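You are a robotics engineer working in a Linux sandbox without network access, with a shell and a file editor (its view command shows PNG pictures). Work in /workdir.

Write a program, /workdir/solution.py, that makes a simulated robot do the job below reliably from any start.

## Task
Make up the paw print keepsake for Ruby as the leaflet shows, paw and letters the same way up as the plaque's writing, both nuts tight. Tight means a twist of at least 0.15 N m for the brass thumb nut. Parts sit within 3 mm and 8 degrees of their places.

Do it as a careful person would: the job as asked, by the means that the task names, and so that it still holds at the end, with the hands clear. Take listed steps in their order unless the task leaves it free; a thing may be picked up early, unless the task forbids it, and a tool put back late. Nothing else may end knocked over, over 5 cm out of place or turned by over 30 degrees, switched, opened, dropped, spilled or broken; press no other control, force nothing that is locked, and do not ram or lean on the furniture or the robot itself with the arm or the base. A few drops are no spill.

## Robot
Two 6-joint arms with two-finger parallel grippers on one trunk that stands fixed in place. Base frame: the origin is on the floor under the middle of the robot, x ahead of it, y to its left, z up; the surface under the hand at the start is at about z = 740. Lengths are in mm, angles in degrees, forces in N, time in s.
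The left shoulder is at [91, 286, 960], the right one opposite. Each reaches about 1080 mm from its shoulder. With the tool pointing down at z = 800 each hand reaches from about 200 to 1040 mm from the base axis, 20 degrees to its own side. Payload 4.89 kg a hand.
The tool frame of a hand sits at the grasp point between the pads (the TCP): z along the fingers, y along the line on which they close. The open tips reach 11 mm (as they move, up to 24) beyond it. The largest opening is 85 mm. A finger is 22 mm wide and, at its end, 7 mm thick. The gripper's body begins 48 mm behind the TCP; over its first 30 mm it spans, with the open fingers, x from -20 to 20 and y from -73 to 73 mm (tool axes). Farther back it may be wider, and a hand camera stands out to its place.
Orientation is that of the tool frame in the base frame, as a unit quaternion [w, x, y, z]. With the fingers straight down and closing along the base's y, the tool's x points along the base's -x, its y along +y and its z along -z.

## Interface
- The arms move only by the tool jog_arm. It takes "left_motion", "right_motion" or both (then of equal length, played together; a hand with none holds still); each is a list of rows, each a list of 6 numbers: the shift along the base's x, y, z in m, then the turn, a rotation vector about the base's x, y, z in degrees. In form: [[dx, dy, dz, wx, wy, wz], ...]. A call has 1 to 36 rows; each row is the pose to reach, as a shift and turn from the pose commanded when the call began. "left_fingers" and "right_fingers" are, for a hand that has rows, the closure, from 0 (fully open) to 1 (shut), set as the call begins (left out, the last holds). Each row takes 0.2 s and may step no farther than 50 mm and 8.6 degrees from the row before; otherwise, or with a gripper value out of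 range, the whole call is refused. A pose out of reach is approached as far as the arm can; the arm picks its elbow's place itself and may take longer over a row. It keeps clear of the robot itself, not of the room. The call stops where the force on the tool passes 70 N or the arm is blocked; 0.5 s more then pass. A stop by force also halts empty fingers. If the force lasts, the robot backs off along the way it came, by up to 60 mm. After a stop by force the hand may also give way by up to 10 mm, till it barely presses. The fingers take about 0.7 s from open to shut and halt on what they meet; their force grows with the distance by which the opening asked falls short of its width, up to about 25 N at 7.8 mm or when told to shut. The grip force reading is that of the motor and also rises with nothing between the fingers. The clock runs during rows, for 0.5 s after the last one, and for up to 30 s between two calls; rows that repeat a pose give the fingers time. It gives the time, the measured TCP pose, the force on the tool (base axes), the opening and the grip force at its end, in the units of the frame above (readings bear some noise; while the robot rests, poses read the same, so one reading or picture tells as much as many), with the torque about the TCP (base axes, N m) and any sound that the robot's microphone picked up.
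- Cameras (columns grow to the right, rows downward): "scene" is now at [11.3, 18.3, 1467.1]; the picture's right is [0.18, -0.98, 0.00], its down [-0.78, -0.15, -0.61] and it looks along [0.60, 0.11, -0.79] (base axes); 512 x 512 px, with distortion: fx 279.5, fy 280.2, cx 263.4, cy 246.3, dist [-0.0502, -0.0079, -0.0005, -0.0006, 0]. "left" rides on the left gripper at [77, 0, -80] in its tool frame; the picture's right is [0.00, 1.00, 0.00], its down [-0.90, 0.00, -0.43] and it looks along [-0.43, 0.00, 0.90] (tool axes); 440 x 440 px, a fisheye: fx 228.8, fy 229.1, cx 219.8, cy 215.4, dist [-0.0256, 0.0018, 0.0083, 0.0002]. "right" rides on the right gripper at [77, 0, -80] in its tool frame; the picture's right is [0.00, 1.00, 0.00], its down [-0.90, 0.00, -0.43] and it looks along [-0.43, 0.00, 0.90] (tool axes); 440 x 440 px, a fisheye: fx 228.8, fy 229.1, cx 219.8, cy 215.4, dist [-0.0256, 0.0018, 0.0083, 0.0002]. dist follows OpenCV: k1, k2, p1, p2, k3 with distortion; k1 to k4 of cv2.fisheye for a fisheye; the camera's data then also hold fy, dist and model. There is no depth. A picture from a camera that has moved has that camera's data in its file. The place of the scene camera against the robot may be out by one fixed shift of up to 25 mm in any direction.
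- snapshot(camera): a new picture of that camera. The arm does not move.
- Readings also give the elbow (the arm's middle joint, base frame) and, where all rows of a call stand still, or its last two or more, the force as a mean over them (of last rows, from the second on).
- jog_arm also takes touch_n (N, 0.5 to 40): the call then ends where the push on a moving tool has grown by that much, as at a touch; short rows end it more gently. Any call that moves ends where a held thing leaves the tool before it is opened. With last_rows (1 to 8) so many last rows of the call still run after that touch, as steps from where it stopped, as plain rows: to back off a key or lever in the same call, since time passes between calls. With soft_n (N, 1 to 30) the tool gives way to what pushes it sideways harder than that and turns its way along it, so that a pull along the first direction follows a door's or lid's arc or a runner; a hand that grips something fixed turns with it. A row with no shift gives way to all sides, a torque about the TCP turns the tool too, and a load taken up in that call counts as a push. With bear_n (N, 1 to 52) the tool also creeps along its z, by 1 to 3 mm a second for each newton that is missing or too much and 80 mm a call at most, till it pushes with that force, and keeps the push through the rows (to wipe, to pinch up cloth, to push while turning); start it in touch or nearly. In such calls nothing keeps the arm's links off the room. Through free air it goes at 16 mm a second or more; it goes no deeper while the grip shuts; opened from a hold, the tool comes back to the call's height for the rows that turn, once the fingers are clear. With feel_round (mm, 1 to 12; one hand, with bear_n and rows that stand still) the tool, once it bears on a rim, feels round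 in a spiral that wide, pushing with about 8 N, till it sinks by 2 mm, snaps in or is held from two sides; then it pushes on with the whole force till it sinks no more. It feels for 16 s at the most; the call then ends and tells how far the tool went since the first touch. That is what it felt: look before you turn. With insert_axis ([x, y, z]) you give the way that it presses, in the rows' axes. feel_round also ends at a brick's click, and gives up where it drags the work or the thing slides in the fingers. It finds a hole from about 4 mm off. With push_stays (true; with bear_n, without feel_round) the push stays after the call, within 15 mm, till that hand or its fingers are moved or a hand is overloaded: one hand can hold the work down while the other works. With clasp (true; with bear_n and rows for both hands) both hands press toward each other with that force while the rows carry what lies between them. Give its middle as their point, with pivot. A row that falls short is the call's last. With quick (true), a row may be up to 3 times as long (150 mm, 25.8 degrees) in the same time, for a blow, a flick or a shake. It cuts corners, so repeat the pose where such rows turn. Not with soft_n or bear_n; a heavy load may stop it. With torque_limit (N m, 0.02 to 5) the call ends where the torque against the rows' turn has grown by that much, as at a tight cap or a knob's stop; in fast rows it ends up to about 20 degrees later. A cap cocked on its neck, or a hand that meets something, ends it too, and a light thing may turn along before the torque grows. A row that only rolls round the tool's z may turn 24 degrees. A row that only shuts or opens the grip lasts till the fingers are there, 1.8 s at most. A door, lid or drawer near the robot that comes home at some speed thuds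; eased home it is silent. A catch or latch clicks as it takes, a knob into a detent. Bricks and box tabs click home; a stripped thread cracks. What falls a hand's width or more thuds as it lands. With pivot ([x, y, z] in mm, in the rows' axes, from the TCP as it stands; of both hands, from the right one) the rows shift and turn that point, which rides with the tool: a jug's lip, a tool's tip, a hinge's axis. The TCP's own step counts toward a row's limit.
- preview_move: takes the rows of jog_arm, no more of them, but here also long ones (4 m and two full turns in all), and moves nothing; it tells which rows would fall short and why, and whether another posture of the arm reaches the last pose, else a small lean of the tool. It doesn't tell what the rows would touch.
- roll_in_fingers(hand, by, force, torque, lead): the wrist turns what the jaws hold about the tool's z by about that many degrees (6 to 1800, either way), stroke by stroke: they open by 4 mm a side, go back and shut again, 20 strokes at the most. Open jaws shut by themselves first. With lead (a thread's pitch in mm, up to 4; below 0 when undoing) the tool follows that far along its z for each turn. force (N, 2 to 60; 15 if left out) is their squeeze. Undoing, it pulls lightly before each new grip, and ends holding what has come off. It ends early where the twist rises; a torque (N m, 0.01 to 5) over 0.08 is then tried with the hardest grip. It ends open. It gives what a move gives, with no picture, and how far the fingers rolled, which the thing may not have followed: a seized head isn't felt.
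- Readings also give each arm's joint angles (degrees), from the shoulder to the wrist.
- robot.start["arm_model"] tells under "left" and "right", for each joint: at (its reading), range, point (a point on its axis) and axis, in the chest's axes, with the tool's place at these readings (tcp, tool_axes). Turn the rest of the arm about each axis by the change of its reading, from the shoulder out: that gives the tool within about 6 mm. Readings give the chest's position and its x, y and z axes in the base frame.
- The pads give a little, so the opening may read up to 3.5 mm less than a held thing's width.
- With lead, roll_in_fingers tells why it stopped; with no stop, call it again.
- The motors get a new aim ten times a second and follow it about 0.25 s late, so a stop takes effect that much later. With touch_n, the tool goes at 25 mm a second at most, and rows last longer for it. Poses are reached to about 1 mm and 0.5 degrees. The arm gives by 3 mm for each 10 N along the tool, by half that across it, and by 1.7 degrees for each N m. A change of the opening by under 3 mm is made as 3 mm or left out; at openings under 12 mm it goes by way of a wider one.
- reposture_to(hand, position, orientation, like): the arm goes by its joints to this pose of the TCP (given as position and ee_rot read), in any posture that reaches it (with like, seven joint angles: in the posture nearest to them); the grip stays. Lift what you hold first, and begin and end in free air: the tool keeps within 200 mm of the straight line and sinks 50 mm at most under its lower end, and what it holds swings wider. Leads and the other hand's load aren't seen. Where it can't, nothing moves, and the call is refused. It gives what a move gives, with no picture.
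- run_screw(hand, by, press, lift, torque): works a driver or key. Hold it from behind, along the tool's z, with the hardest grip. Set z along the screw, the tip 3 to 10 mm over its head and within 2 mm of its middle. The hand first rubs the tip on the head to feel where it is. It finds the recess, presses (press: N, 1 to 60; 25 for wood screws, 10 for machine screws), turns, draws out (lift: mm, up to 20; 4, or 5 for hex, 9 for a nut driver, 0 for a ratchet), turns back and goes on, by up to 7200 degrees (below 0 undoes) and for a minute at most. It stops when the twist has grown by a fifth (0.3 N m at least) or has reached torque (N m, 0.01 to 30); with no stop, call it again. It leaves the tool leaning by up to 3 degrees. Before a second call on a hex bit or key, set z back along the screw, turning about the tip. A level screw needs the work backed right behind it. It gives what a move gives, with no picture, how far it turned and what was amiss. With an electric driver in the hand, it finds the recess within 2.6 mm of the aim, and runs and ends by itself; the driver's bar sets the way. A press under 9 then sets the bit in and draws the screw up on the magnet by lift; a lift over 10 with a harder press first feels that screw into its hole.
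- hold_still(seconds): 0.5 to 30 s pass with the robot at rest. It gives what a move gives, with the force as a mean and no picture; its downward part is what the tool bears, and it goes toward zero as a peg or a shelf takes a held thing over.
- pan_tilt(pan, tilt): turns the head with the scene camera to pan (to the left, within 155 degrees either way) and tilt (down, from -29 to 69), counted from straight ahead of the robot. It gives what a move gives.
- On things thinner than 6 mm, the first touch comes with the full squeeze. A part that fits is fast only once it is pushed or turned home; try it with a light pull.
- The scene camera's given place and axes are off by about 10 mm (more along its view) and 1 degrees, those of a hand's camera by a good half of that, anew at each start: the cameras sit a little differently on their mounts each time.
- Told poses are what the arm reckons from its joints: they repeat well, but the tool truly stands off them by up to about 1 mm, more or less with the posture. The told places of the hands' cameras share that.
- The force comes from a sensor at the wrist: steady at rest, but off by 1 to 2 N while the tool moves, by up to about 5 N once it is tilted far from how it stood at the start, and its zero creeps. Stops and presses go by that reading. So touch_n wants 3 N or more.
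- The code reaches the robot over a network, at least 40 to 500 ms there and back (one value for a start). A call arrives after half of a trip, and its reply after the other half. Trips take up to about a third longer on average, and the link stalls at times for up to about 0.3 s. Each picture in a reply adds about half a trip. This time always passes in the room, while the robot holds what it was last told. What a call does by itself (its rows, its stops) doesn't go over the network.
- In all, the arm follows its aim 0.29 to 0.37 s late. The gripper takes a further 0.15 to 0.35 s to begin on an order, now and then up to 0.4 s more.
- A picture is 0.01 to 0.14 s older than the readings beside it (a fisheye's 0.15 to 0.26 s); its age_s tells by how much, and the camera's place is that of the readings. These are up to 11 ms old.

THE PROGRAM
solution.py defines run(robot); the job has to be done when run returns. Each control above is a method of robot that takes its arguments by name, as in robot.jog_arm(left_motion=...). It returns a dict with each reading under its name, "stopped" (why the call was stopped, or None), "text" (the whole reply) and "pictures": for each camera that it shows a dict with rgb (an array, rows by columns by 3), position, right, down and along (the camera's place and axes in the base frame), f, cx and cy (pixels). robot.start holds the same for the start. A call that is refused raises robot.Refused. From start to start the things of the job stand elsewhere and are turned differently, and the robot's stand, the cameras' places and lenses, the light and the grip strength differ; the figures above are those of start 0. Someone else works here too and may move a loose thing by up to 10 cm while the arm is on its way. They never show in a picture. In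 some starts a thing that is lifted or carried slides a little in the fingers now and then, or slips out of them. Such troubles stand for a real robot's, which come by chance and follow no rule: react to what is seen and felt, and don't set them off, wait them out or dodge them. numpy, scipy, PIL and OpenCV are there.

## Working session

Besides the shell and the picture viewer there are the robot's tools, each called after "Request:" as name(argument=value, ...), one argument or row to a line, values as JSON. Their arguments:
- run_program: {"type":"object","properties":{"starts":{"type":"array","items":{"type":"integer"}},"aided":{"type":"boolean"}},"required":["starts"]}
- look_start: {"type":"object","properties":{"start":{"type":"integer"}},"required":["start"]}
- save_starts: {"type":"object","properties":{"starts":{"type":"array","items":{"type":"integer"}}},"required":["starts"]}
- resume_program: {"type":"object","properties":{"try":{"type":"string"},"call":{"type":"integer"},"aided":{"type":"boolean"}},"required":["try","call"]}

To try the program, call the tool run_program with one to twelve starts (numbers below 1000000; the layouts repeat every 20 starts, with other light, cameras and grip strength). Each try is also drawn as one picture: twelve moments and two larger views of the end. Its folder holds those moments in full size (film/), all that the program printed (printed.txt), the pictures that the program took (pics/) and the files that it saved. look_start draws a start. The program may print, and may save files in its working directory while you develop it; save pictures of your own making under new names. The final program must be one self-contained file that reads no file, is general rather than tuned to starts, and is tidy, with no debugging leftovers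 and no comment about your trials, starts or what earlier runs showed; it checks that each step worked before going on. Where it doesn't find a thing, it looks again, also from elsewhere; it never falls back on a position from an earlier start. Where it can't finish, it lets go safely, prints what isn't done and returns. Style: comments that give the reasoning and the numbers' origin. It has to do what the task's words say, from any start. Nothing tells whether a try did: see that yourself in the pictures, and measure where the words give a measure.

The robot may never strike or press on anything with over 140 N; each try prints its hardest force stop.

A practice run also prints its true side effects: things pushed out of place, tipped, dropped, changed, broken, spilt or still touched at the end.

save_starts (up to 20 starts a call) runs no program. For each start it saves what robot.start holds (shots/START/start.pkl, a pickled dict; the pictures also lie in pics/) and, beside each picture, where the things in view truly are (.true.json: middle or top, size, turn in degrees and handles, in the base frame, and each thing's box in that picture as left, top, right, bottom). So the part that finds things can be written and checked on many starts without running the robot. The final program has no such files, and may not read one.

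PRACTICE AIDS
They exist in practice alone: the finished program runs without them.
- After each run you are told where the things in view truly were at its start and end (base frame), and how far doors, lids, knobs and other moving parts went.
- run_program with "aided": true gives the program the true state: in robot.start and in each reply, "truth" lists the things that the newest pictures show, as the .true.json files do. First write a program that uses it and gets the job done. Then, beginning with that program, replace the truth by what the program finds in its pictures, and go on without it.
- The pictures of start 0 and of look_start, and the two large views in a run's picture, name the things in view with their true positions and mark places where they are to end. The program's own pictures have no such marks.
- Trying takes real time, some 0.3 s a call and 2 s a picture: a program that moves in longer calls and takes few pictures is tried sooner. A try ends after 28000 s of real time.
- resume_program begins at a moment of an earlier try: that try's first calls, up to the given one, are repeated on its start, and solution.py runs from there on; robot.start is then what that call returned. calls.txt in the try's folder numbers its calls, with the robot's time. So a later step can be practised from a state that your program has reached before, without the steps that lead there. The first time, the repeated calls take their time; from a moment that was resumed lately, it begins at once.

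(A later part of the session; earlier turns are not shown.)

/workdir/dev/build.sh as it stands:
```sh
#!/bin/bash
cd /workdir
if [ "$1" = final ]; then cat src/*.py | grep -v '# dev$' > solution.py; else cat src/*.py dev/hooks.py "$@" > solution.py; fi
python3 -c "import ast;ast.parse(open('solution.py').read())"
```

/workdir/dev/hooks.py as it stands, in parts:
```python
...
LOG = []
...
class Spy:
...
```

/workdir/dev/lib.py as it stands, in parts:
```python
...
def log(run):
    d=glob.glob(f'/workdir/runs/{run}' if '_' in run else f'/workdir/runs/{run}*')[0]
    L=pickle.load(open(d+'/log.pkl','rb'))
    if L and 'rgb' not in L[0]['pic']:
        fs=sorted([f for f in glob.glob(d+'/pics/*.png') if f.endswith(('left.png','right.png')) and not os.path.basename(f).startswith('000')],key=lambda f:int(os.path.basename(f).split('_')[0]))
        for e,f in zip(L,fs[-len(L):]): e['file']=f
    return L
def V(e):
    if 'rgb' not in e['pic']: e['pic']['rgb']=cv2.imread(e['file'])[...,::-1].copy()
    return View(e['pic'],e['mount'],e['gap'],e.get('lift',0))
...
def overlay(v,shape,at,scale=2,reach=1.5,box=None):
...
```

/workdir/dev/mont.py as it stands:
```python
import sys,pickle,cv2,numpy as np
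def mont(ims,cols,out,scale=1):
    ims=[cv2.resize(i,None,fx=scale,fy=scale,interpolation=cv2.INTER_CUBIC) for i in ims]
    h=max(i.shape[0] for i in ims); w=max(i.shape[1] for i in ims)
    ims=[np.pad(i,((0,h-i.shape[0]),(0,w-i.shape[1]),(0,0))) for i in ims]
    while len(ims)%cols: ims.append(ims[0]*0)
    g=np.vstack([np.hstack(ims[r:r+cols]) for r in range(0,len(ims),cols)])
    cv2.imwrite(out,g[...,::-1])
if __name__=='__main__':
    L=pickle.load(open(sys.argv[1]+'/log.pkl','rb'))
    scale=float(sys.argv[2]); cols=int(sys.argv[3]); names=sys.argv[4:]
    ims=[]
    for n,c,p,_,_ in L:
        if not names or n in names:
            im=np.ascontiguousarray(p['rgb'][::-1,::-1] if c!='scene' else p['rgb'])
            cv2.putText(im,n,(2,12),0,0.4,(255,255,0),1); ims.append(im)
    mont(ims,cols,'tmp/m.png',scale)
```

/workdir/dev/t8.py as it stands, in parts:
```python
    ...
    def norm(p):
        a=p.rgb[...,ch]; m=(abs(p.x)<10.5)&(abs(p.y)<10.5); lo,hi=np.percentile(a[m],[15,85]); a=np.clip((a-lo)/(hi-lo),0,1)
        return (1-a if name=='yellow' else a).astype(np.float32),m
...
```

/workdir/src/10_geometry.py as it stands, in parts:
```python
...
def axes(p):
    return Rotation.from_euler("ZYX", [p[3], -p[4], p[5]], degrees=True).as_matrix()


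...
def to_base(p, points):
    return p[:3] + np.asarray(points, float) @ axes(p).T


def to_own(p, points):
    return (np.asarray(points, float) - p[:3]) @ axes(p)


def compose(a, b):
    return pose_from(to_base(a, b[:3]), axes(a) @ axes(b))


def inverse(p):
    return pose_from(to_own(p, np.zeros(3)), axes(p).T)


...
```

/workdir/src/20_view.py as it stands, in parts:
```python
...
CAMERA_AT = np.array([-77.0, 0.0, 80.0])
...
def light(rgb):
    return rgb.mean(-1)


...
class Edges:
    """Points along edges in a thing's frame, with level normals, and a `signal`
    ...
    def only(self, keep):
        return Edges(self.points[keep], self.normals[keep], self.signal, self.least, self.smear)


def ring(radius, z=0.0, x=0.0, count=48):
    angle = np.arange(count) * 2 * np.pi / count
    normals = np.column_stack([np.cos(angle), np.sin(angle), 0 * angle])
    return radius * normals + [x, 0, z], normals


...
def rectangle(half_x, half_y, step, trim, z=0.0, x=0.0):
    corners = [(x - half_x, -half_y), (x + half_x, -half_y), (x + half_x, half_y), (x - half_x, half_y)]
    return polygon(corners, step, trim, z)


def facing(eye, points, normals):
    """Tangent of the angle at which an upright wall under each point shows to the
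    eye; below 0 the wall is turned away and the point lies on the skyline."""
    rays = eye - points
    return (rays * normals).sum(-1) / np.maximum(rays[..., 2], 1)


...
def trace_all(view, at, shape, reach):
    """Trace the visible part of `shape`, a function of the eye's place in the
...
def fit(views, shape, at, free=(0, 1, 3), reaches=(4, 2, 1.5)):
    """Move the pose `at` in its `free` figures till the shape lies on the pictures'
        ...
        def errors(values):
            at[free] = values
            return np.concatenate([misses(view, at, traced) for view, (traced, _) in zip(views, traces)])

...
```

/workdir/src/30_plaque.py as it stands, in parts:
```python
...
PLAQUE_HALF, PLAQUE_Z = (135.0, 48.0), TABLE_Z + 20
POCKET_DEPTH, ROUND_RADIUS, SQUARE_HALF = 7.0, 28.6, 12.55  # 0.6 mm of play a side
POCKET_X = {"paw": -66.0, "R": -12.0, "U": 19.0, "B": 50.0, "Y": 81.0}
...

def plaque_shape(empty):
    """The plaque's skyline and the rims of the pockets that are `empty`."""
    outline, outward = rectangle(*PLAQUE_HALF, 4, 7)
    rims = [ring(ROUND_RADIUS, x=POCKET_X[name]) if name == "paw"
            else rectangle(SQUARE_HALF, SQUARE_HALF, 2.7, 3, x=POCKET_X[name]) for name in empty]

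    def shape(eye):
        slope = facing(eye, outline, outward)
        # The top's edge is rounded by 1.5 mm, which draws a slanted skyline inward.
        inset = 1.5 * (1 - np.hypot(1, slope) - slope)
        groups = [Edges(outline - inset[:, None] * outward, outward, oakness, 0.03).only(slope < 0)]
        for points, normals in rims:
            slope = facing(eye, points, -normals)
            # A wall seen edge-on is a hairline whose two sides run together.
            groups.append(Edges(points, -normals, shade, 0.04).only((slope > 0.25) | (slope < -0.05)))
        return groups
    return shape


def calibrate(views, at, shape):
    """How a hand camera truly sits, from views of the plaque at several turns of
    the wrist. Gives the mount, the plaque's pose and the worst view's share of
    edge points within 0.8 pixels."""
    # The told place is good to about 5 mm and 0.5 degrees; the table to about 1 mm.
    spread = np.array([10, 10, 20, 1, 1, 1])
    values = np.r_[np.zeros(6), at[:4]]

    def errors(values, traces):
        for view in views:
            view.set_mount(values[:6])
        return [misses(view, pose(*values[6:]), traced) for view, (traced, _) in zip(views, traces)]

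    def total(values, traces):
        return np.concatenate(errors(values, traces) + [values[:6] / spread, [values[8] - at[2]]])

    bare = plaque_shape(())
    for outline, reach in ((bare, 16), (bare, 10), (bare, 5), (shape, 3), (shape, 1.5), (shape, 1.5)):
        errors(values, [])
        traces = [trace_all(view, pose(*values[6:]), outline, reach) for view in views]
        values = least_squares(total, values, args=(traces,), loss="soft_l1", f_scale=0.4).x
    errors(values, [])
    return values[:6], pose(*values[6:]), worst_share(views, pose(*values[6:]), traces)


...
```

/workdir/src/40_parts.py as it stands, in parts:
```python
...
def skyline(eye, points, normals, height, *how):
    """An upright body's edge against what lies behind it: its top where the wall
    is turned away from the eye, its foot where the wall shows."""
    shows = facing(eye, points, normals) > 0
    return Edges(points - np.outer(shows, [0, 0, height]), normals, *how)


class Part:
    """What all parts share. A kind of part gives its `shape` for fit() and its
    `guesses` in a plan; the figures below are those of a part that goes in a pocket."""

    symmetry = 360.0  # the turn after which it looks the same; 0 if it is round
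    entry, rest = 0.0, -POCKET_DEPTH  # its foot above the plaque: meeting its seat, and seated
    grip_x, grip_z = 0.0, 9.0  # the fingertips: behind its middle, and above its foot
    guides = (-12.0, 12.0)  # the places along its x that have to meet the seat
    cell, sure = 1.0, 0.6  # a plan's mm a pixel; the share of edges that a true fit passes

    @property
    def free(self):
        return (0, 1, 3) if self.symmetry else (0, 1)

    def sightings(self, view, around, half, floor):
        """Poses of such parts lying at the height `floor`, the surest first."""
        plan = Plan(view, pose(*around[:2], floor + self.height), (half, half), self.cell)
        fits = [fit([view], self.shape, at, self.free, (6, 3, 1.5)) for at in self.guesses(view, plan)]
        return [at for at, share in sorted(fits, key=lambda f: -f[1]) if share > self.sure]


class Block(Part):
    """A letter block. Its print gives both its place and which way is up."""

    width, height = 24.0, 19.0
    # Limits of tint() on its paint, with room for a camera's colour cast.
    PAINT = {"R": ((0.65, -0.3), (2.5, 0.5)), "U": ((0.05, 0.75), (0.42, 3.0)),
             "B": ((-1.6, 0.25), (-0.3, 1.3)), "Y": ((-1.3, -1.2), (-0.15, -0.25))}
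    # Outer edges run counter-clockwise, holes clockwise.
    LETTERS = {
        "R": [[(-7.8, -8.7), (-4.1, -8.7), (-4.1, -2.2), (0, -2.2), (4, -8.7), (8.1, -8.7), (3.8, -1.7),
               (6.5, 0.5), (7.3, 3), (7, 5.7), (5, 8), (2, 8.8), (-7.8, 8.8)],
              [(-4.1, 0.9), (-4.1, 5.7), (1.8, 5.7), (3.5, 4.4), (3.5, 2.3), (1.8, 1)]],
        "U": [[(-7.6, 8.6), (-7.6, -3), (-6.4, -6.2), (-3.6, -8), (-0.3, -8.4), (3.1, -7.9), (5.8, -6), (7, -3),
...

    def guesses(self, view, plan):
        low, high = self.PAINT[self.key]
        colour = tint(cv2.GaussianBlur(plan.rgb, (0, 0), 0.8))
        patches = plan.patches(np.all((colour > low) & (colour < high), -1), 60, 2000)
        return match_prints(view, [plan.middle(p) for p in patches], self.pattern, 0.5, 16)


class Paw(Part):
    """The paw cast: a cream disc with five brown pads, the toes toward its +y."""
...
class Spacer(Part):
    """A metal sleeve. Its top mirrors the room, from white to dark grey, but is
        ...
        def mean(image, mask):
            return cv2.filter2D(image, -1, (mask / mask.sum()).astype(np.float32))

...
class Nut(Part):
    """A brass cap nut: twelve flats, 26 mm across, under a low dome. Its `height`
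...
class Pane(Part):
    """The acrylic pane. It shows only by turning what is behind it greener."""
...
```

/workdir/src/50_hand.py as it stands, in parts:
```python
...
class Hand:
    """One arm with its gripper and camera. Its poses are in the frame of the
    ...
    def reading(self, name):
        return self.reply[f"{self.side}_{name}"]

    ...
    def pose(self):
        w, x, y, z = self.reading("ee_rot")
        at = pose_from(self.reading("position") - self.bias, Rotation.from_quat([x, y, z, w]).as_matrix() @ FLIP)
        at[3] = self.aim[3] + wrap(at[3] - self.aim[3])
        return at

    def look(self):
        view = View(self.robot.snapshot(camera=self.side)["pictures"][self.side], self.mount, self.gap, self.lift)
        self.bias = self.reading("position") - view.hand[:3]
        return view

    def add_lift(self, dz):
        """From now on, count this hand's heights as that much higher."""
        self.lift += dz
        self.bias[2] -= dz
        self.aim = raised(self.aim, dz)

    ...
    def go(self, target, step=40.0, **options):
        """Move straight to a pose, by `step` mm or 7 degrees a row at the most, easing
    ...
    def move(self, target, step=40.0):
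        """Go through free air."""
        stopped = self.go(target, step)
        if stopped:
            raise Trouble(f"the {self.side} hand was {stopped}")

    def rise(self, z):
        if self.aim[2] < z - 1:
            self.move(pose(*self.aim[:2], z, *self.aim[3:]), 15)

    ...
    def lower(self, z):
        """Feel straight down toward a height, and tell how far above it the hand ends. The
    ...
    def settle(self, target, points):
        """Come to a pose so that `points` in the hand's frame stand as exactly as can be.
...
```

View /workdir/tmp/m.png

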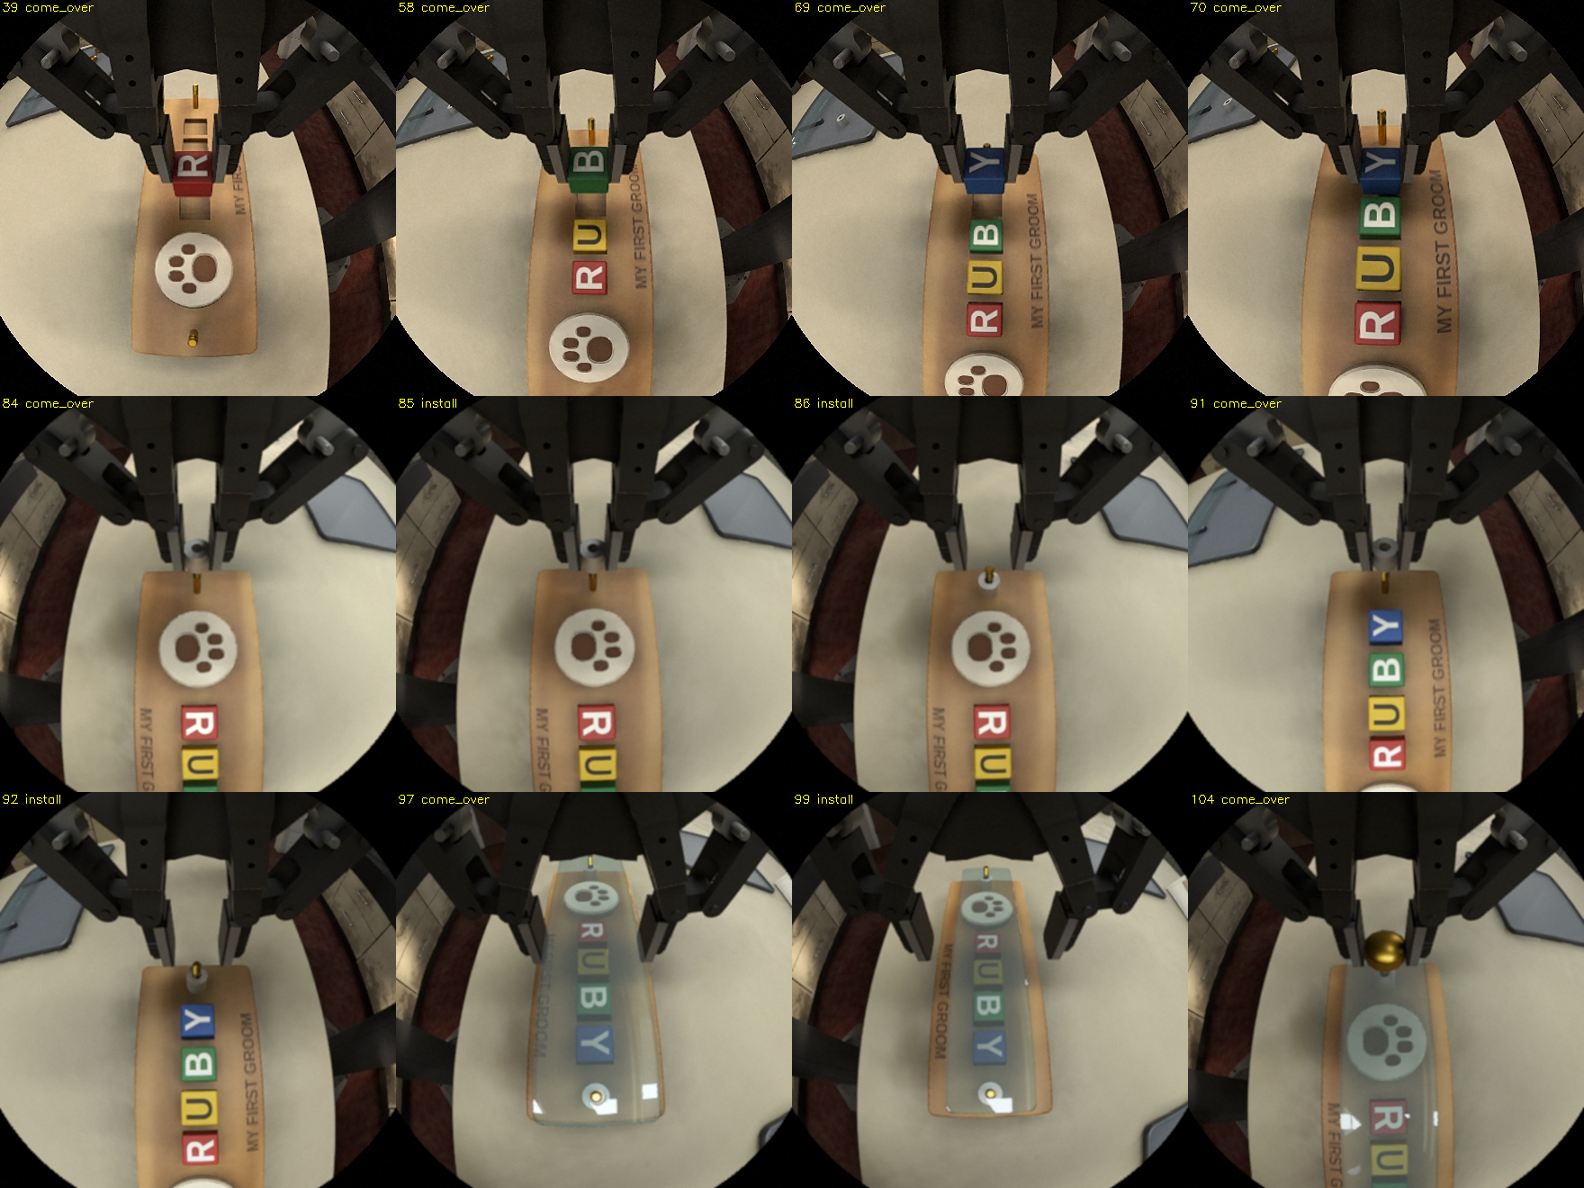

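```bash
cd /workdir; python3 - <<'E'
p='src/30_plaque.py'; s=open(p).read()
a=s.index('def plaque_shape(empty):'); b=s.index('def calibrate(')
s=s[:a]+'''def plaque_outline(eye):
    """The plaque's skyline. Its edge is rounded by 1.5 mm, which draws a slanted skyline inward."""
    points, normals = rectangle(*PLAQUE_HALF, 4, 7)
    slope = facing(eye, points, normals)
    inset = 1.5 * (1 - np.hypot(1, slope) - slope)
    return [Edges(points - inset[:, None] * normals, normals, oakness, 0.03).only(slope < 0)]


def pocket_rim(eye, key):
    points, normals = (ring(ROUND_RADIUS, x=POCKET_X[key]) if key == "paw"
                       else rectangle(SQUARE_HALF, SQUARE_HALF, 2.7, 3, x=POCKET_X[key]))
    slope = facing(eye, points, -normals)
    # A wall seen edge-on is a hairline whose two sides run together.
    return Edges(points, -normals, shade, 0.04).only((slope > 0.25) | (slope < -0.05))


def plaque_shape(seated, held=()):
    """The plaque's skyline, its empty pockets and the prints of what is in the others,
    less what the parts hide. Parts come as pairs with their poses in the plaque's frame."""
    filled = [(part, at) for part, at in seated if part.key in POCKET_X]

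    def shape(eye):
        groups = plaque_outline(eye)
        groups += [pocket_rim(eye, key) for key in POCKET_X if all(part.key != key for part, _ in filled)]
        for part, at in filled:
            groups += [edges.moved(at) for edges in part.shape(to_own(at, eye))]
        for part, at in [*seated, *held]:
            groups = [edges.only(~part.hides(to_own(at, eye), to_own(at, edges.points))) for edges in groups]
        return groups
    return shape


'''+s[b:]
s=s.replace('''    bare = plaque_shape(())
    for outline, reach in ((bare, 16), (bare, 10), (bare, 5), (shape, 3), (shape, 1.5), (shape, 1.5)):
        errors(values, [])
        traces = [trace_all(view, pose(*values[6:]), outline, reach) for view in views]
''','''    for reach in (16, 10, 5, 3, 1.5, 1.5):
        errors(values, [])
        traces = [trace_all(view, pose(*values[6:]), plaque_outline if reach > 3 else shape, reach) for view in views]
''')
open(p,'w').write(s)
p='src/20_view.py'; s=open(p).read()
s=s.replace('''self.signal, self.least, self.smear)

''','''self.signal, self.least, self.smear)

    def moved(self, by):
        return Edges(to_base(by, self.points), self.normals @ axes(by).T, self.signal, self.least, self.smear)

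''',1)
open(p,'w').write(s)
p='src/40_parts.py'; s=open(p).read()
s=s.replace('''    def sightings(self''','''    def hides(self, eye, points):
        """Which points its body hides from the eye, all in its own frame. 2 mm are added for blur."""
        hidden = np.zeros(len(points), bool)
        for z in np.linspace(-self.height, 0, 6):
            crossing = points + (eye - points) * ((z - points[:, 2]) / (eye[2] - points[:, 2]))[:, None]
            hidden |= np.linalg.norm(crossing[:, :2], self.norm, axis=1) < self.width / 2 + 2
        return hidden & (points[:, 2] < -3)

    def sightings(self''')
s=s.replace('''    symmetry = 360.0  # the turn''','''    norm = 2  # of its footprint: 2 for a disc, infinity for a square
    symmetry = 360.0  # the turn''')
s=s.replace('''    width, height = 24.0, 19.0
''','''    width, height, norm = 24.0, 19.5, np.inf
''')
s=s.replace('''    def guesses(self, view, plan):
        green =''','''    def hides(self, eye, points):
        return np.zeros(len(points), bool)

    def guesses(self, view, plan):
        green =''')
open(p,'w').write(s)
E
cat > dev/t23.py <<'E'
from lib import *
L=log('015_start21'); vs=[V(L[i]) for i in range(76,80)]
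mount,at,q=calibrate(vs,L[76]['plaque'],plaque_outline); print(mount,at,q)
S=[]
for p in [Paw()]+[Block(c) for c in 'RUBY']:
    s=compose(at,pose(POCKET_X[p.key],0,p.height-7)); a,q=fit(vs,p.shape,s,(0,1,3)); S.append((p,compose(inverse(at),a))); print(p.key,S[-1][1],q)
print(calibrate(vs,L[76]['plaque'],plaque_shape(S)))
held={18:(Paw(),-12.4),20:(Paw(),-12.4),33:(Paw(),-12.3),39:(Block('R'),-14),44:(Block('R'),-14),45:(Block('R'),-14),51:(Block('U'),-14),52:(Block('U'),-14),58:(Block('B'),-14),60:(Block('B'),-14),63:(Block('B'),-14),69:(Block('Y'),-14),70:(Block('Y'),-14),72:(Block('Y'),-14),84:(Spacer(),-12.8),91:(Spacer(),-12.5),97:(Pane(),-10),98:(Pane(),-10),104:(Nut(),-15),106:(Nut(),-15),128:(Nut(),-15),138:(Nut(),-15),140:(Nut(),-15)}
ims=[]
for i,(p,z) in held.items():
    v=V(L[i]); a0=pose(569.2,73.2,760,-90.35); keys=[k for k,x in L[i]['done']]
    sh=plaque_shape([s for s in S if s[0].key in keys],[(p,compose(inverse(a0),compose(v.hand,pose(0,0,z))))])
    a,q=fit([v],sh,a0,reaches=(6,3,1.5)); cw=lambda eye: [e.only(np.abs(e.normals[:, 0]) > 0.7) for e in sh(eye)]
    bad=[]
    for d in (5,10,20,31,62,-10,-31):
        b,qq=fit([v],sh,a0+pose(0,d,0),reaches=(6,3,1.5)); bad.append(f"{b[1]-a[1]:.0f}:{qq:.2f}/{fit([v],cw,b,(),(1.5,))[1]:.2f}")
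    print(i,p.key,a[[0,1,3]],round(q,2),round(fit([v],cw,a,(),(1.5,))[1],2),*bad)
    if i in (18,70,84,97,104,140): ims.append(overlay(v,sh,a,1.2))
mont(ims,3,'tmp/m.png',1)
E
python3 dev/t23.py
```

```text
[ 0.92  0.12 -3.41  0.16 -0.58  0.86] [569.49  73.52 759.88 -90.32   0.     0.  ] 0.9325842696629213
paw [-65.58   0.09  10.     1.86  -0.     0.  ] 0.6642857142857143
R [-12.29   0.36  12.5    0.66  -0.     0.  ] 0.984375
U [18.85  0.3  12.5   0.25 -0.    0.  ] 0.9642857142857143
B [49.48  0.12 12.5   0.01 -0.    0.  ] 1.0
Y [81.18 -0.06 12.5   0.51 -0.    0.  ] 0.9782608695652174
(array([ 0.72,  0.55, -3.87,  0.22, -0.51,  0.85]), array([569.5 ,  73.55, 760.32, -90.3 ,   0.  ,   0.  ]), np.float64(0.8949579831932774))
18 paw [568.72  72.74 -90.43] 1.0 1.0 0:1.00/1.00 13:0.56/0.28 14:0.53/0.18 31:0.50/0.22 66:0.39/0.10 -16:0.77/0.48 -30:0.73/0.38
20 paw [568.91  72.65 -90.43] 1.0 1.0 0:1.00/1.00 13:0.59/0.36 13:0.57/0.36 31:0.52/0.31 64:0.39/0.12 -16:0.78/0.60 -30:0.67/0.31
33 paw [568.79  72.14 -90.48] 0.98 0.96 9:0.53/0.22 13:0.56/0.34 21:0.41/0.11 31:0.48/0.27 64:0.34/0.19 -13:0.59/0.00 -31:0.61/0.00
39 R [568.83  72.36 -90.41] 0.89 0.88 -0:0.89/0.88 11:0.36/0.12 17:0.34/0.11 29:0.34/0.14 62:0.31/0.08 -10:0.37/0.13 -29:0.31/0.11
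44 R [568.76  72.52 -90.4 ] 0.94 0.93 -0:0.94/0.93 11:0.36/0.11 18:0.33/0.07 28:0.33/0.12 62:0.32/0.11 -11:0.37/0.14 -30:0.29/0.08
45 R [569.01  72.58 -90.39] 0.93 0.93 -0:0.94/0.93 11:0.36/0.16 22:0.33/0.09 31:0.36/0.17 62:0.38/0.20 -11:0.34/0.08 -31:0.33/0.12
51 U [568.76  72.26 -90.44] 0.92 0.93 4:0.42/0.15 11:0.39/0.17 20:0.33/0.09 34:0.33/0.10 67:0.40/0.14 -11:0.36/0.15 -28:0.31/0.14
52 U [568.86  72.22 -90.43] 0.85 0.81 5:0.44/0.25 11:0.39/0.18 21:0.31/0.07 31:0.37/0.16 62:0.46/0.15 -11:0.38/0.18 -33:0.33/0.16
58 B [568.82  72.14 -90.43] 0.95 1.0 8:0.36/0.14 11:0.40/0.22 19:0.39/0.25 35:0.40/0.20 63:0.45/0.16 -11:0.43/0.29 -27:0.30/0.13
60 B [569.06  72.38 -90.44] 0.94 0.97 2:0.48/0.12 8:0.38/0.19 19:0.40/0.27 35:0.39/0.17 63:0.45/0.15 -11:0.44/0.32 -27:0.31/0.15
63 B [569.19  72.45 -90.4 ] 0.93 0.96 3:0.36/0.03 9:0.39/0.22 19:0.37/0.19 35:0.42/0.19 62:0.50/0.26 -11:0.40/0.27 -30:0.30/0.11
69 Y [569.06  72.94 -90.37] 0.96 0.94 2:0.50/0.13 11:0.40/0.22 19:0.38/0.18 35:0.42/0.26 62:0.54/0.34 -11:0.39/0.30 -27:0.35/0.26
70 Y [569.    72.86 -90.38] 1.0 1.0 3:0.57/0.31 11:0.43/0.32 19:0.40/0.20 35:0.46/0.37 62:0.53/0.30 -11:0.39/0.31 -30:0.27/0.13
72 Y [569.16  73.01 -90.37] 1.0 1.0 2:0.53/0.20 11:0.43/0.29 19:0.38/0.15 31:0.37/0.12 62:0.52/0.30 -11:0.37/0.26 -33:0.28/0.15
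84 spacer [569.65  73.45 -90.36] 0.96 1.0 -0:0.96/1.00 11:0.34/0.17 19:0.28/0.14 28:0.29/0.16 62:0.32/0.15 -11:0.38/0.26 -34:0.31/0.15
91 spacer [569.17  74.17 -90.26] 0.94 0.88 0:0.94/0.88 11:0.45/0.35 18:0.34/0.18 27:0.38/0.18 62:0.48/0.24 -11:0.36/0.19 -34:0.28/0.13
97 pane [569.74  73.83 -90.25] 0.96 0.94 -0:0.96/0.94 11:0.26/0.18 18:0.17/0.09 34:0.28/0.26 62:0.32/0.20 -11:0.24/0.16 -28:0.23/0.15
98 pane [569.8   73.84 -90.32] 0.95 0.91 0:0.95/0.91 11:0.28/0.21 18:0.19/0.10 34:0.27/0.25 62:0.35/0.27 -11:0.25/0.19 -28:0.23/0.16
104 nut [569.82  73.57 -90.39] 0.93 0.93 -0:0.93/0.93 11:0.31/0.14 16:0.27/0.12 28:0.30/0.17 62:0.32/0.13 -11:0.37/0.24 -35:0.31/0.15
106 nut [569.81  73.55 -90.4 ] 0.9 0.89 -0:0.90/0.89 11:0.31/0.14 16:0.28/0.13 28:0.30/0.18 62:0.33/0.16 -11:0.38/0.24 -35:0.32/0.17
128 nut [569.84  73.56 -90.38] 0.87 0.83 -0:0.87/0.83 11:0.31/0.14 16:0.27/0.12 27:0.29/0.16 62:0.32/0.14 -11:0.39/0.26 -35:0.31/0.15
138 nut [569.17  73.76 -90.34] 0.98 1.0 0:0.98/1.00 10:0.42/0.22 19:0.29/0.00 35:0.26/0.23 62:0.23/0.22 -17:0.89/0.00 -32:1.00/0.00
140 nut [569.04  73.89 -90.37] 1.0 1.0 0:1.00/1.00 10:0.43/0.22 22:0.26/0.00 31:0.28/0.12 62:0.21/0.18 -16:0.90/0.00 -32:1.00/0.00
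```

View /workdir/tmp/m.png

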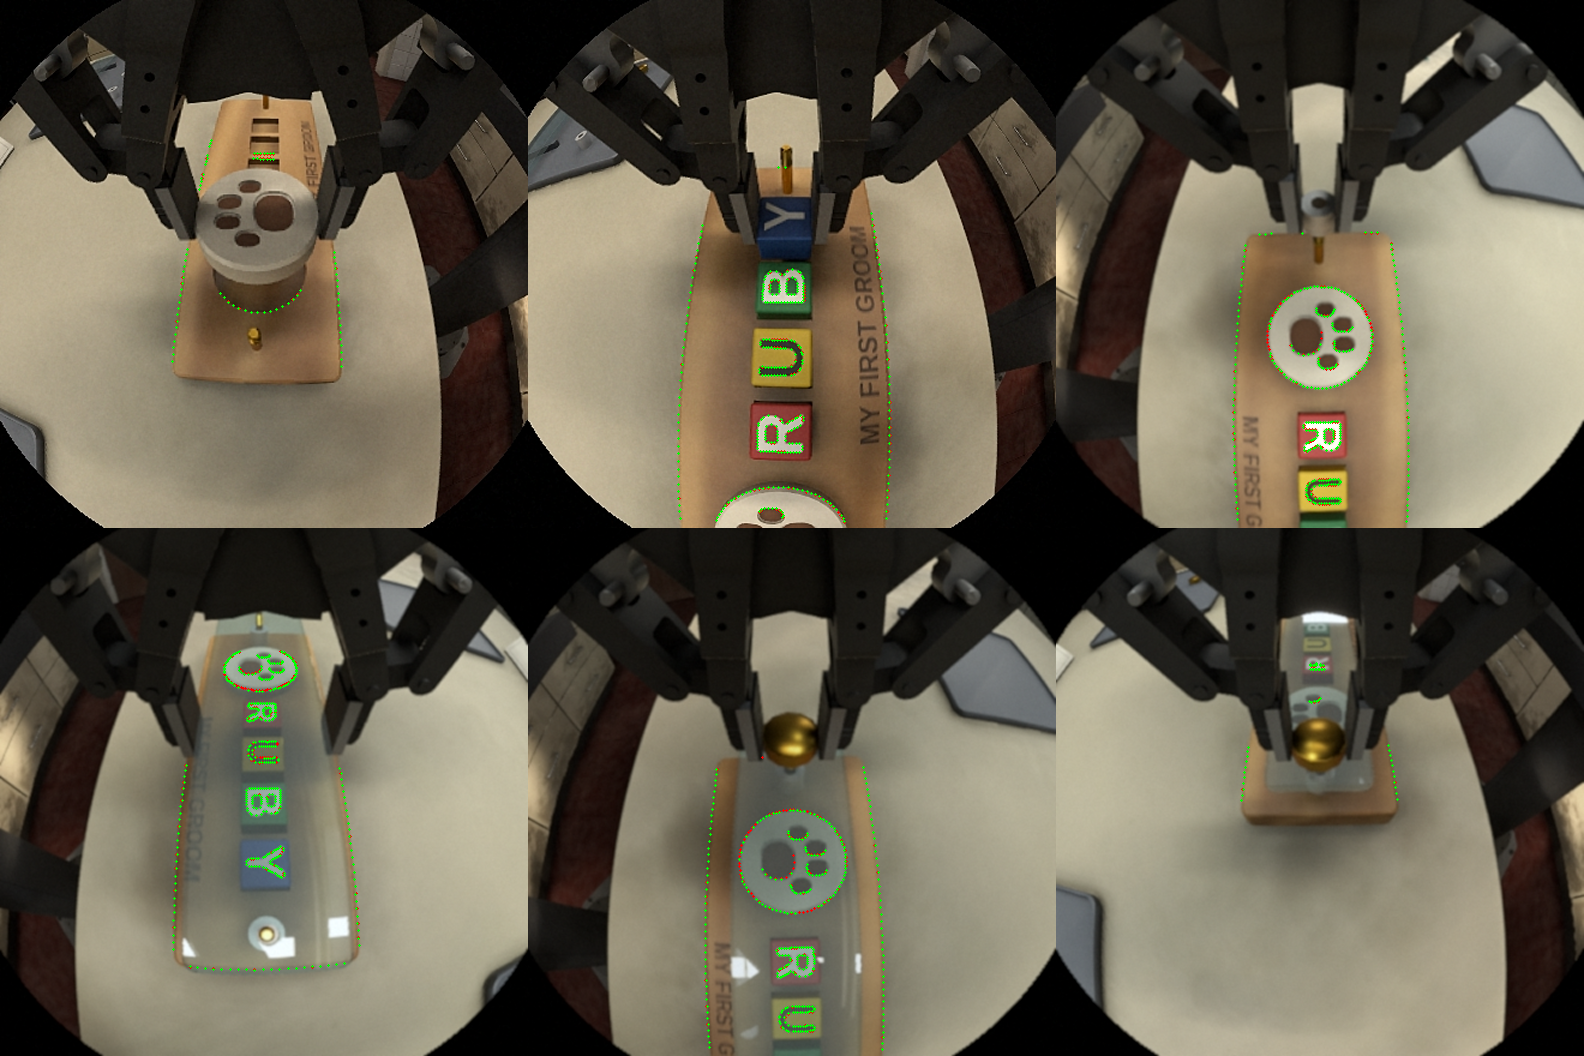

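```bash
cd /workdir; python3 - <<'E'
import sys; sys.path.insert(0,'dev')
from lib import *
L=log('015_start21'); print(L[104]['call'],L[104]['mount'],L[104]['lift'],V(L[103]).hand,V(L[104]).hand)
E
sed -n 395,402p runs/015_start21/calls.txt; grep -n "720\.\|721\." runs/015_start21/calls.txt
cat > dev/e13.py <<'E'
def run(robot):
    robot=Spy(robot); R=Hand(robot,'right'); R.mount=np.array([0.92,0.12,-3.41,0.16,-0.58,0.86]); R.add_lift(0.12)
    S=[(Paw(),pose(-65.58,0.09,10,1.86)),(Block('R'),pose(-12.29,.36,12.5,.66)),(Block('U'),pose(18.85,.3,12.5,.25))]
    at=pose(569.8,73.57,760,-90.39); out=open('dbg.txt','w')
    def track(at):
        v=R.look(); return fit([v],plaque_shape(S,[(Nut(),compose(inverse(at),compose(v.hand,pose(0,0,-15))))]),at)[0]
    at=track(at)
    p=compose(at,pose(-90,0,0)); R.move(pose(*p[:2],822,90),10); R.lower(800); print('pane touch',R.pose,file=out); z0=R.pose[2]; R.rise(z0+15)
    for dx,dy in [(0,d) for d in (0,1,-1,2,-2,3,-3,4,-4)]+[(d,0) for d in (1,-1,2,-2,3,-3)]:
        p=compose(at,pose(-114.5,0,0)); g=pose(p[0]+dx,p[1]+dy,z0+10.5,90)
        R.settle(g,[[0,0,-25]]); e=R.pose-g; R.lower(z0+4); q=R.pose; f=R.reading('force')
        R.rise(z0+15); new=track(at)
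        print(dx,dy,'err',e[:2],'foot',round(q[2]-z0+24,2),'xy',q[:2]-g[:2],'F',f,'plaque moved',(new-at)[[0,1,3]],R.gap,file=out); at=new
    out.close(); pickle.dump(LOG, open('log.pkl', 'wb'))
E
dev/build.sh dev/e13.py
```

```text
409 [ 0.92  0.12 -3.41  0.16 -0.58  0.86] 0.11576749980054046 [ 806.78 -339.03  772.69   90.05   -0.02   -0.03] [569.97 186.95 825.15  89.54   0.32  -0.11]
395 696.1 s preview_move
396 698.5 s jog_arm
397 698.6 s snapshot
398 700.7 s jog_arm
399 702.7 s jog_arm
400 702.8 s snapshot
401 704.9 s jog_arm
402 706.9 s jog_arm
408:408 721.1 s jog_arm
409:409 721.2 s snapshot
```

Request:
resume_program(
  try="015_start21",
  call=409,
  aided=true,
)

```text
start 21: the program ran to its end; ended at 856 s after 106 calls; force stops 0; side effects: keepsake nut1 is still touched; picture: runs/016_start21/film.png
truly, at the start (base frame, mm): oak plaque middle [826.0, 102.0, 767.0], turned -87.0 degrees; paw cast middle [905.0, 420.0, 752.0], turned -90.0 degrees; red letter block middle [790.0, 320.0, 753.0], turned -82.0 degrees; yellow letter block middle [795.0, 442.0, 753.0], turned -96.0 degrees; green letter block middle [900.0, 322.0, 753.0], turned -100.0 degrees; blue letter block middle [820.0, 380.0, 753.0], turned -85.0 degrees; acrylic pane middle [909.0, -241.0, 758.0], turned -88.0 degrees; spacer sleeve middle [799.0, -151.0, 752.0], turned -88.0 degrees; spacer sleeve middle [801.0, -211.0, 752.0], turned -88.0 degrees; brass thumb nut middle [804.0, -276.0, 751.0], turned -88.0 degrees; brass thumb nut middle [806.0, -337.0, 751.0], turned -88.0 degrees; keepsake parts tray middle [847.0, -244.0, 747.0], turned -88.0 degrees
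truly, at the end (base frame, mm): oak plaque middle [569.0, 80.0, 767.0], turned -90.0 degrees; paw cast middle [569.0, 145.0, 761.0], turned -88.0 degrees; red letter block middle [569.0, 91.0, 762.0], turned -90.0 degrees; yellow letter block middle [569.0, 60.0, 762.0], turned -90.0 degrees; green letter block middle [569.0, 30.0, 762.0], turned -90.0 degrees; blue letter block middle [569.0, -2.0, 762.0], turned -89.0 degrees; acrylic pane middle [569.0, 79.0, 780.0], turned -90.0 degrees; spacer sleeve middle [569.0, -34.0, 768.0], turned 92.0 degrees; spacer sleeve middle [569.0, 193.0, 768.0], turned -87.0 degrees; brass thumb nut middle [804.0, -276.0, 751.0], turned -88.0 degrees; brass thumb nut middle [566.0, 195.0, 806.0], turned -77.0 degrees; keepsake parts tray middle [850.0, 380.0, 746.0], turned -90.0 degrees; teal t-shirt middle [684.0, 696.0, 786.0], its own corners (two of the hem, then the upper outer ends) [[641.0, 597.0, 742.0], [660.0, 630.0, 741.0], [724.0, 599.0, 770.0], [710.0, 600.0, 744.0]], the middle of its top edge [706.0, 755.0, 819.0], 13% lying open
```

```bash
cd /workdir; cat runs/016_start21/dbg.txt; python3 - <<'E'
import sys; sys.path.insert(0,'dev')
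from lib import *
L=log('015_start21'); v=V(L[101]); 
for i in (101,111,125,135):
    v=V(L[i]); a=Nut().sightings(v,v.eye,30,744)[0]
    def outer(rgb):
        d=np.linalg.norm(rgb-rgb[:,-4:].mean(1,keepdims=True),axis=-1); return np.minimum(d/light(rgb[:,-4:]).mean(1,keepdims=True),0.35)
    b=fit([v],lambda e:[Edges(*ring(13.6,count=60),outer,0.03)],a,(0,1),(3,2,1.5)); print(a[:2],b)
E
```

```text
pane touch [571.02 163.14 812.35  90.    -0.24  -0.24]
0 0 err [-0.07  0.17] foot 33.2 xy [-0.07  0.17] F [-0.1, 0.2, 1.1] plaque moved [-0.17  0.09  0.  ] 27.0
0 1 err [0.02 0.42] foot 33.45 xy [0.12 0.42] F [-0.1, -0.2, 1.8] plaque moved [0.04 0.   0.03] 27.0
0 -1 err [-0.07  0.02] foot 29.88 xy [-0.47  0.32] F [-0.9, -0.9, 4.7] plaque moved [ 0.17  1.42 -0.03] 27.0
0 2 err [ 0.03 -0.05] foot 33.1 xy [0.13 0.05] F [-0.1, 0.1, 1.6] plaque moved [-0.03  0.03 -0.03] 27.0
0 -2 err [ 0.17 -0.01] foot 29.67 xy [-0.03 -0.21] F [-0.5, -0.2, 3.6] plaque moved [ 0.03  0.31 -0.02] 26.2
0 3 err [0.14 0.14] foot 33.52 xy [-0.06  0.44] F [-0.7, 0.3, 1.5] plaque moved [-0.06 -0.09 -0.02] 26.2
0 -3 err [-0.2  -0.02] foot 33.19 xy [-0.4  -0.02] F [-0.7, 0.2, 1.1] plaque moved [0.17 0.35 0.02] 26.2
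0 4 err [-0.05  0.12] foot 33.28 xy [0.75 0.12] F [-0.6, -0.2, 1.4] plaque moved [-0.19  0.01 -0.03] 26.2
0 -4 err [ 0.16 -0.05] foot 33.21 xy [0.06 0.05] F [-0.3, -0.1, 1.5] plaque moved [ 0.03 -0.23  0.04] 26.2
1 0 err [ 0.13 -0.01] foot 33.42 xy [ 0.23 -0.11] F [-0.6, -0.4, 1.3] plaque moved [ 0.1  -0.06 -0.01] 26.2
-1 0 err [-0.21 -0.26] foot 29.44 xy [-0.91  0.34] F [-0.3, -0.3, 3.3] plaque moved [-0.58  2.7   0.44] 26.2
2 0 err [-0.14  0.2 ] foot 33.18 xy [-0.04  0.4 ] F [0.0, 0.0, 1.3] plaque moved [-0.03  0.08 -0.02] 26.2
-2 0 err [ 0.33 -0.24] foot 33.14 xy [ 0.23 -0.14] F [-0.6, 0.0, 1.0] plaque moved [-0.04  0.09  0.03] 26.2
3 0 err [-0.19 -0.2 ] foot 33.16 xy [-0.09 -0.  ] F [-0.3, 0.0, 1.4] plaque moved [-0.11  0.07 -0.06] 26.2
-3 0 err [-0.29  0.07] foot 33.07 xy [-0.09  0.37] F [-0.2, -0.1, 1.6] plaque moved [ 0.04 -0.29  0.04] 26.2
[ 806.84 -339.01] (array([ 806.56, -339.65,  754.5 ,    0.  ,    0.  ,    0.  ]), np.float64(0.38333333333333336))
[ 804.62 -276.89] (array([ 805.29, -277.15,  754.5 ,    0.  ,    0.  ,    0.  ]), np.float64(0.38333333333333336))
[ 803.86 -276.78] (array([ 803.54, -277.31,  754.5 ,    0.  ,    0.  ,    0.  ]), np.float64(0.38333333333333336))
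[ 808.33 -338.33] (array([ 809.22, -338.25,  754.5 ,    0.  ,    0.  ,    0.  ]), np.float64(0.48333333333333334))
```

```bash
cd /workdir; cat > dev/t24.py <<'E'
from lib import *
L=log('016_start21'); p=Nut(); ims=[]
for i,e in enumerate(L[1:]):
    v=V(e); a,q=fit([v],p.shape,compose(v.hand,pose(0,0,-17.85)),(0,1),(8,4,2,1.5)); print(i,to_own(v.hand,a[:3]),round(q,2),v.gap)
    if i in (0,3,5,6,11,15): ims.append(overlay(v,p.shape,a,7,box=36))
mont(ims,3,'tmp/m.png',1)
E
python3 dev/t24.py
```

```text
0 [  3.6   -0.42 -17.87] 0.57 27.0
1 [  3.62  -0.36 -17.86] 0.58 27.0
2 [  3.6   -0.47 -17.83] 0.61 27.0
3 [  3.53  -0.4  -17.86] 0.61 27.0
4 [  3.58  -0.42 -17.86] 0.61 27.0
5 [  3.88  -0.36 -17.86] 0.51 26.2
6 [  3.96  -0.48 -17.84] 0.53 26.2
7 [  3.92  -0.32 -17.84] 0.58 26.2
8 [  3.98  -0.34 -17.86] 0.53 26.2
9 [  3.95  -0.48 -17.86] 0.65 26.2
10 [  4.01  -0.5  -17.83] 0.59 26.2
11 [  3.59  -0.47 -17.86] 0.56 26.2
12 [  3.61  -0.45 -17.83] 0.51 26.2
13 [  3.6   -0.46 -17.83] 0.51 26.2
14 [  3.71  -0.58 -17.87] 0.53 26.2
15 [  3.69  -0.41 -17.85] 0.56 26.2
```

View /workdir/tmp/m.png

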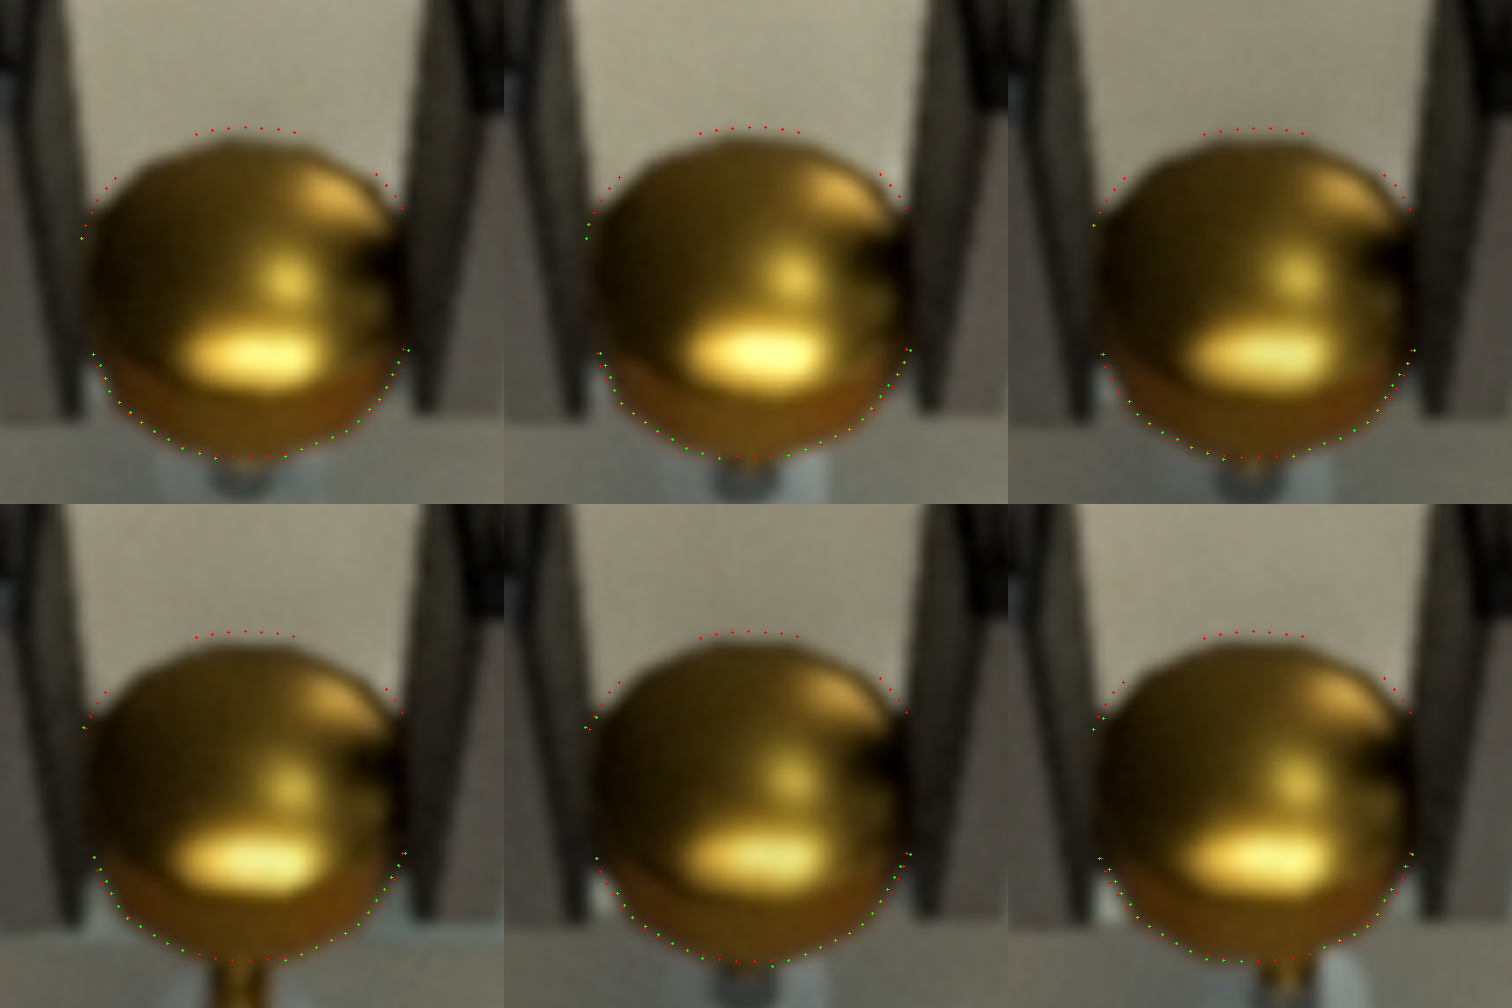

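```bash
cd /workdir; cat > dev/e14.py <<'E'
def run(robot):
    robot=Spy(robot); R=Hand(robot,'right'); R.mount=np.array([0.92,0.12,-3.41,0.16,-0.58,0.86]); R.add_lift(0.12)
    L=Hand(robot,'left'); L.mount=np.array([-4.35,5.8,-0.61,0.12,0.67,-0.05])
    R.move(pose(600,100,1000,90))
    n=np.array([600,100,975.])
    for d in (260,200,160):
        t=pose(0,0,0,-90,64.5); t[:3]=n+[0,d,0]-to_base(t,CAMERA_AT)
        print(L.go(t)); L.look()
    pickle.dump(LOG, open('log.pkl', 'wb'))
E
dev/build.sh dev/e14.py
```

```text
(no output)
```

Request:
resume_program(
  try="015_start21",
  call=409,
)

```text
start 21: the program ran to its end; ended at 733 s after 9 calls; force stops 0; side effects: keepsake nut1 is still touched; picture: runs/017_start21/film.png
truly, at the start (base frame, mm): oak plaque middle [826.0, 102.0, 767.0], turned -87.0 degrees; paw cast middle [905.0, 420.0, 752.0], turned -90.0 degrees; red letter block middle [790.0, 320.0, 753.0], turned -82.0 degrees; yellow letter block middle [795.0, 442.0, 753.0], turned -96.0 degrees; green letter block middle [900.0, 322.0, 753.0], turned -100.0 degrees; blue letter block middle [820.0, 380.0, 753.0], turned -85.0 degrees; acrylic pane middle [909.0, -241.0, 758.0], turned -88.0 degrees; spacer sleeve middle [799.0, -151.0, 752.0], turned -88.0 degrees; spacer sleeve middle [801.0, -211.0, 752.0], turned -88.0 degrees; brass thumb nut middle [804.0, -276.0, 751.0], turned -88.0 degrees; brass thumb nut middle [806.0, -337.0, 751.0], turned -88.0 degrees; keepsake parts tray middle [847.0, -244.0, 747.0], turned -88.0 degrees
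truly, at the end (base frame, mm): oak plaque middle [569.0, 75.0, 767.0], turned -90.0 degrees; paw cast middle [570.0, 140.0, 761.0], turned -89.0 degrees; red letter block middle [570.0, 87.0, 762.0], turned -90.0 degrees; yellow letter block middle [569.0, 56.0, 762.0], turned -90.0 degrees; green letter block middle [569.0, 25.0, 762.0], turned -91.0 degrees; blue letter block middle [569.0, -6.0, 762.0], turned -90.0 degrees; acrylic pane middle [570.0, 75.0, 780.0], turned -90.0 degrees; spacer sleeve middle [569.0, -40.0, 768.0], turned 91.0 degrees; spacer sleeve middle [569.0, 189.0, 768.0], turned -88.0 degrees; brass thumb nut middle [804.0, -276.0, 751.0], turned -88.0 degrees; brass thumb nut middle [600.0, 102.0, 979.0], turned -82.0 degrees; keepsake parts tray middle [850.0, 380.0, 746.0], turned -90.0 degrees
None
None
None
```

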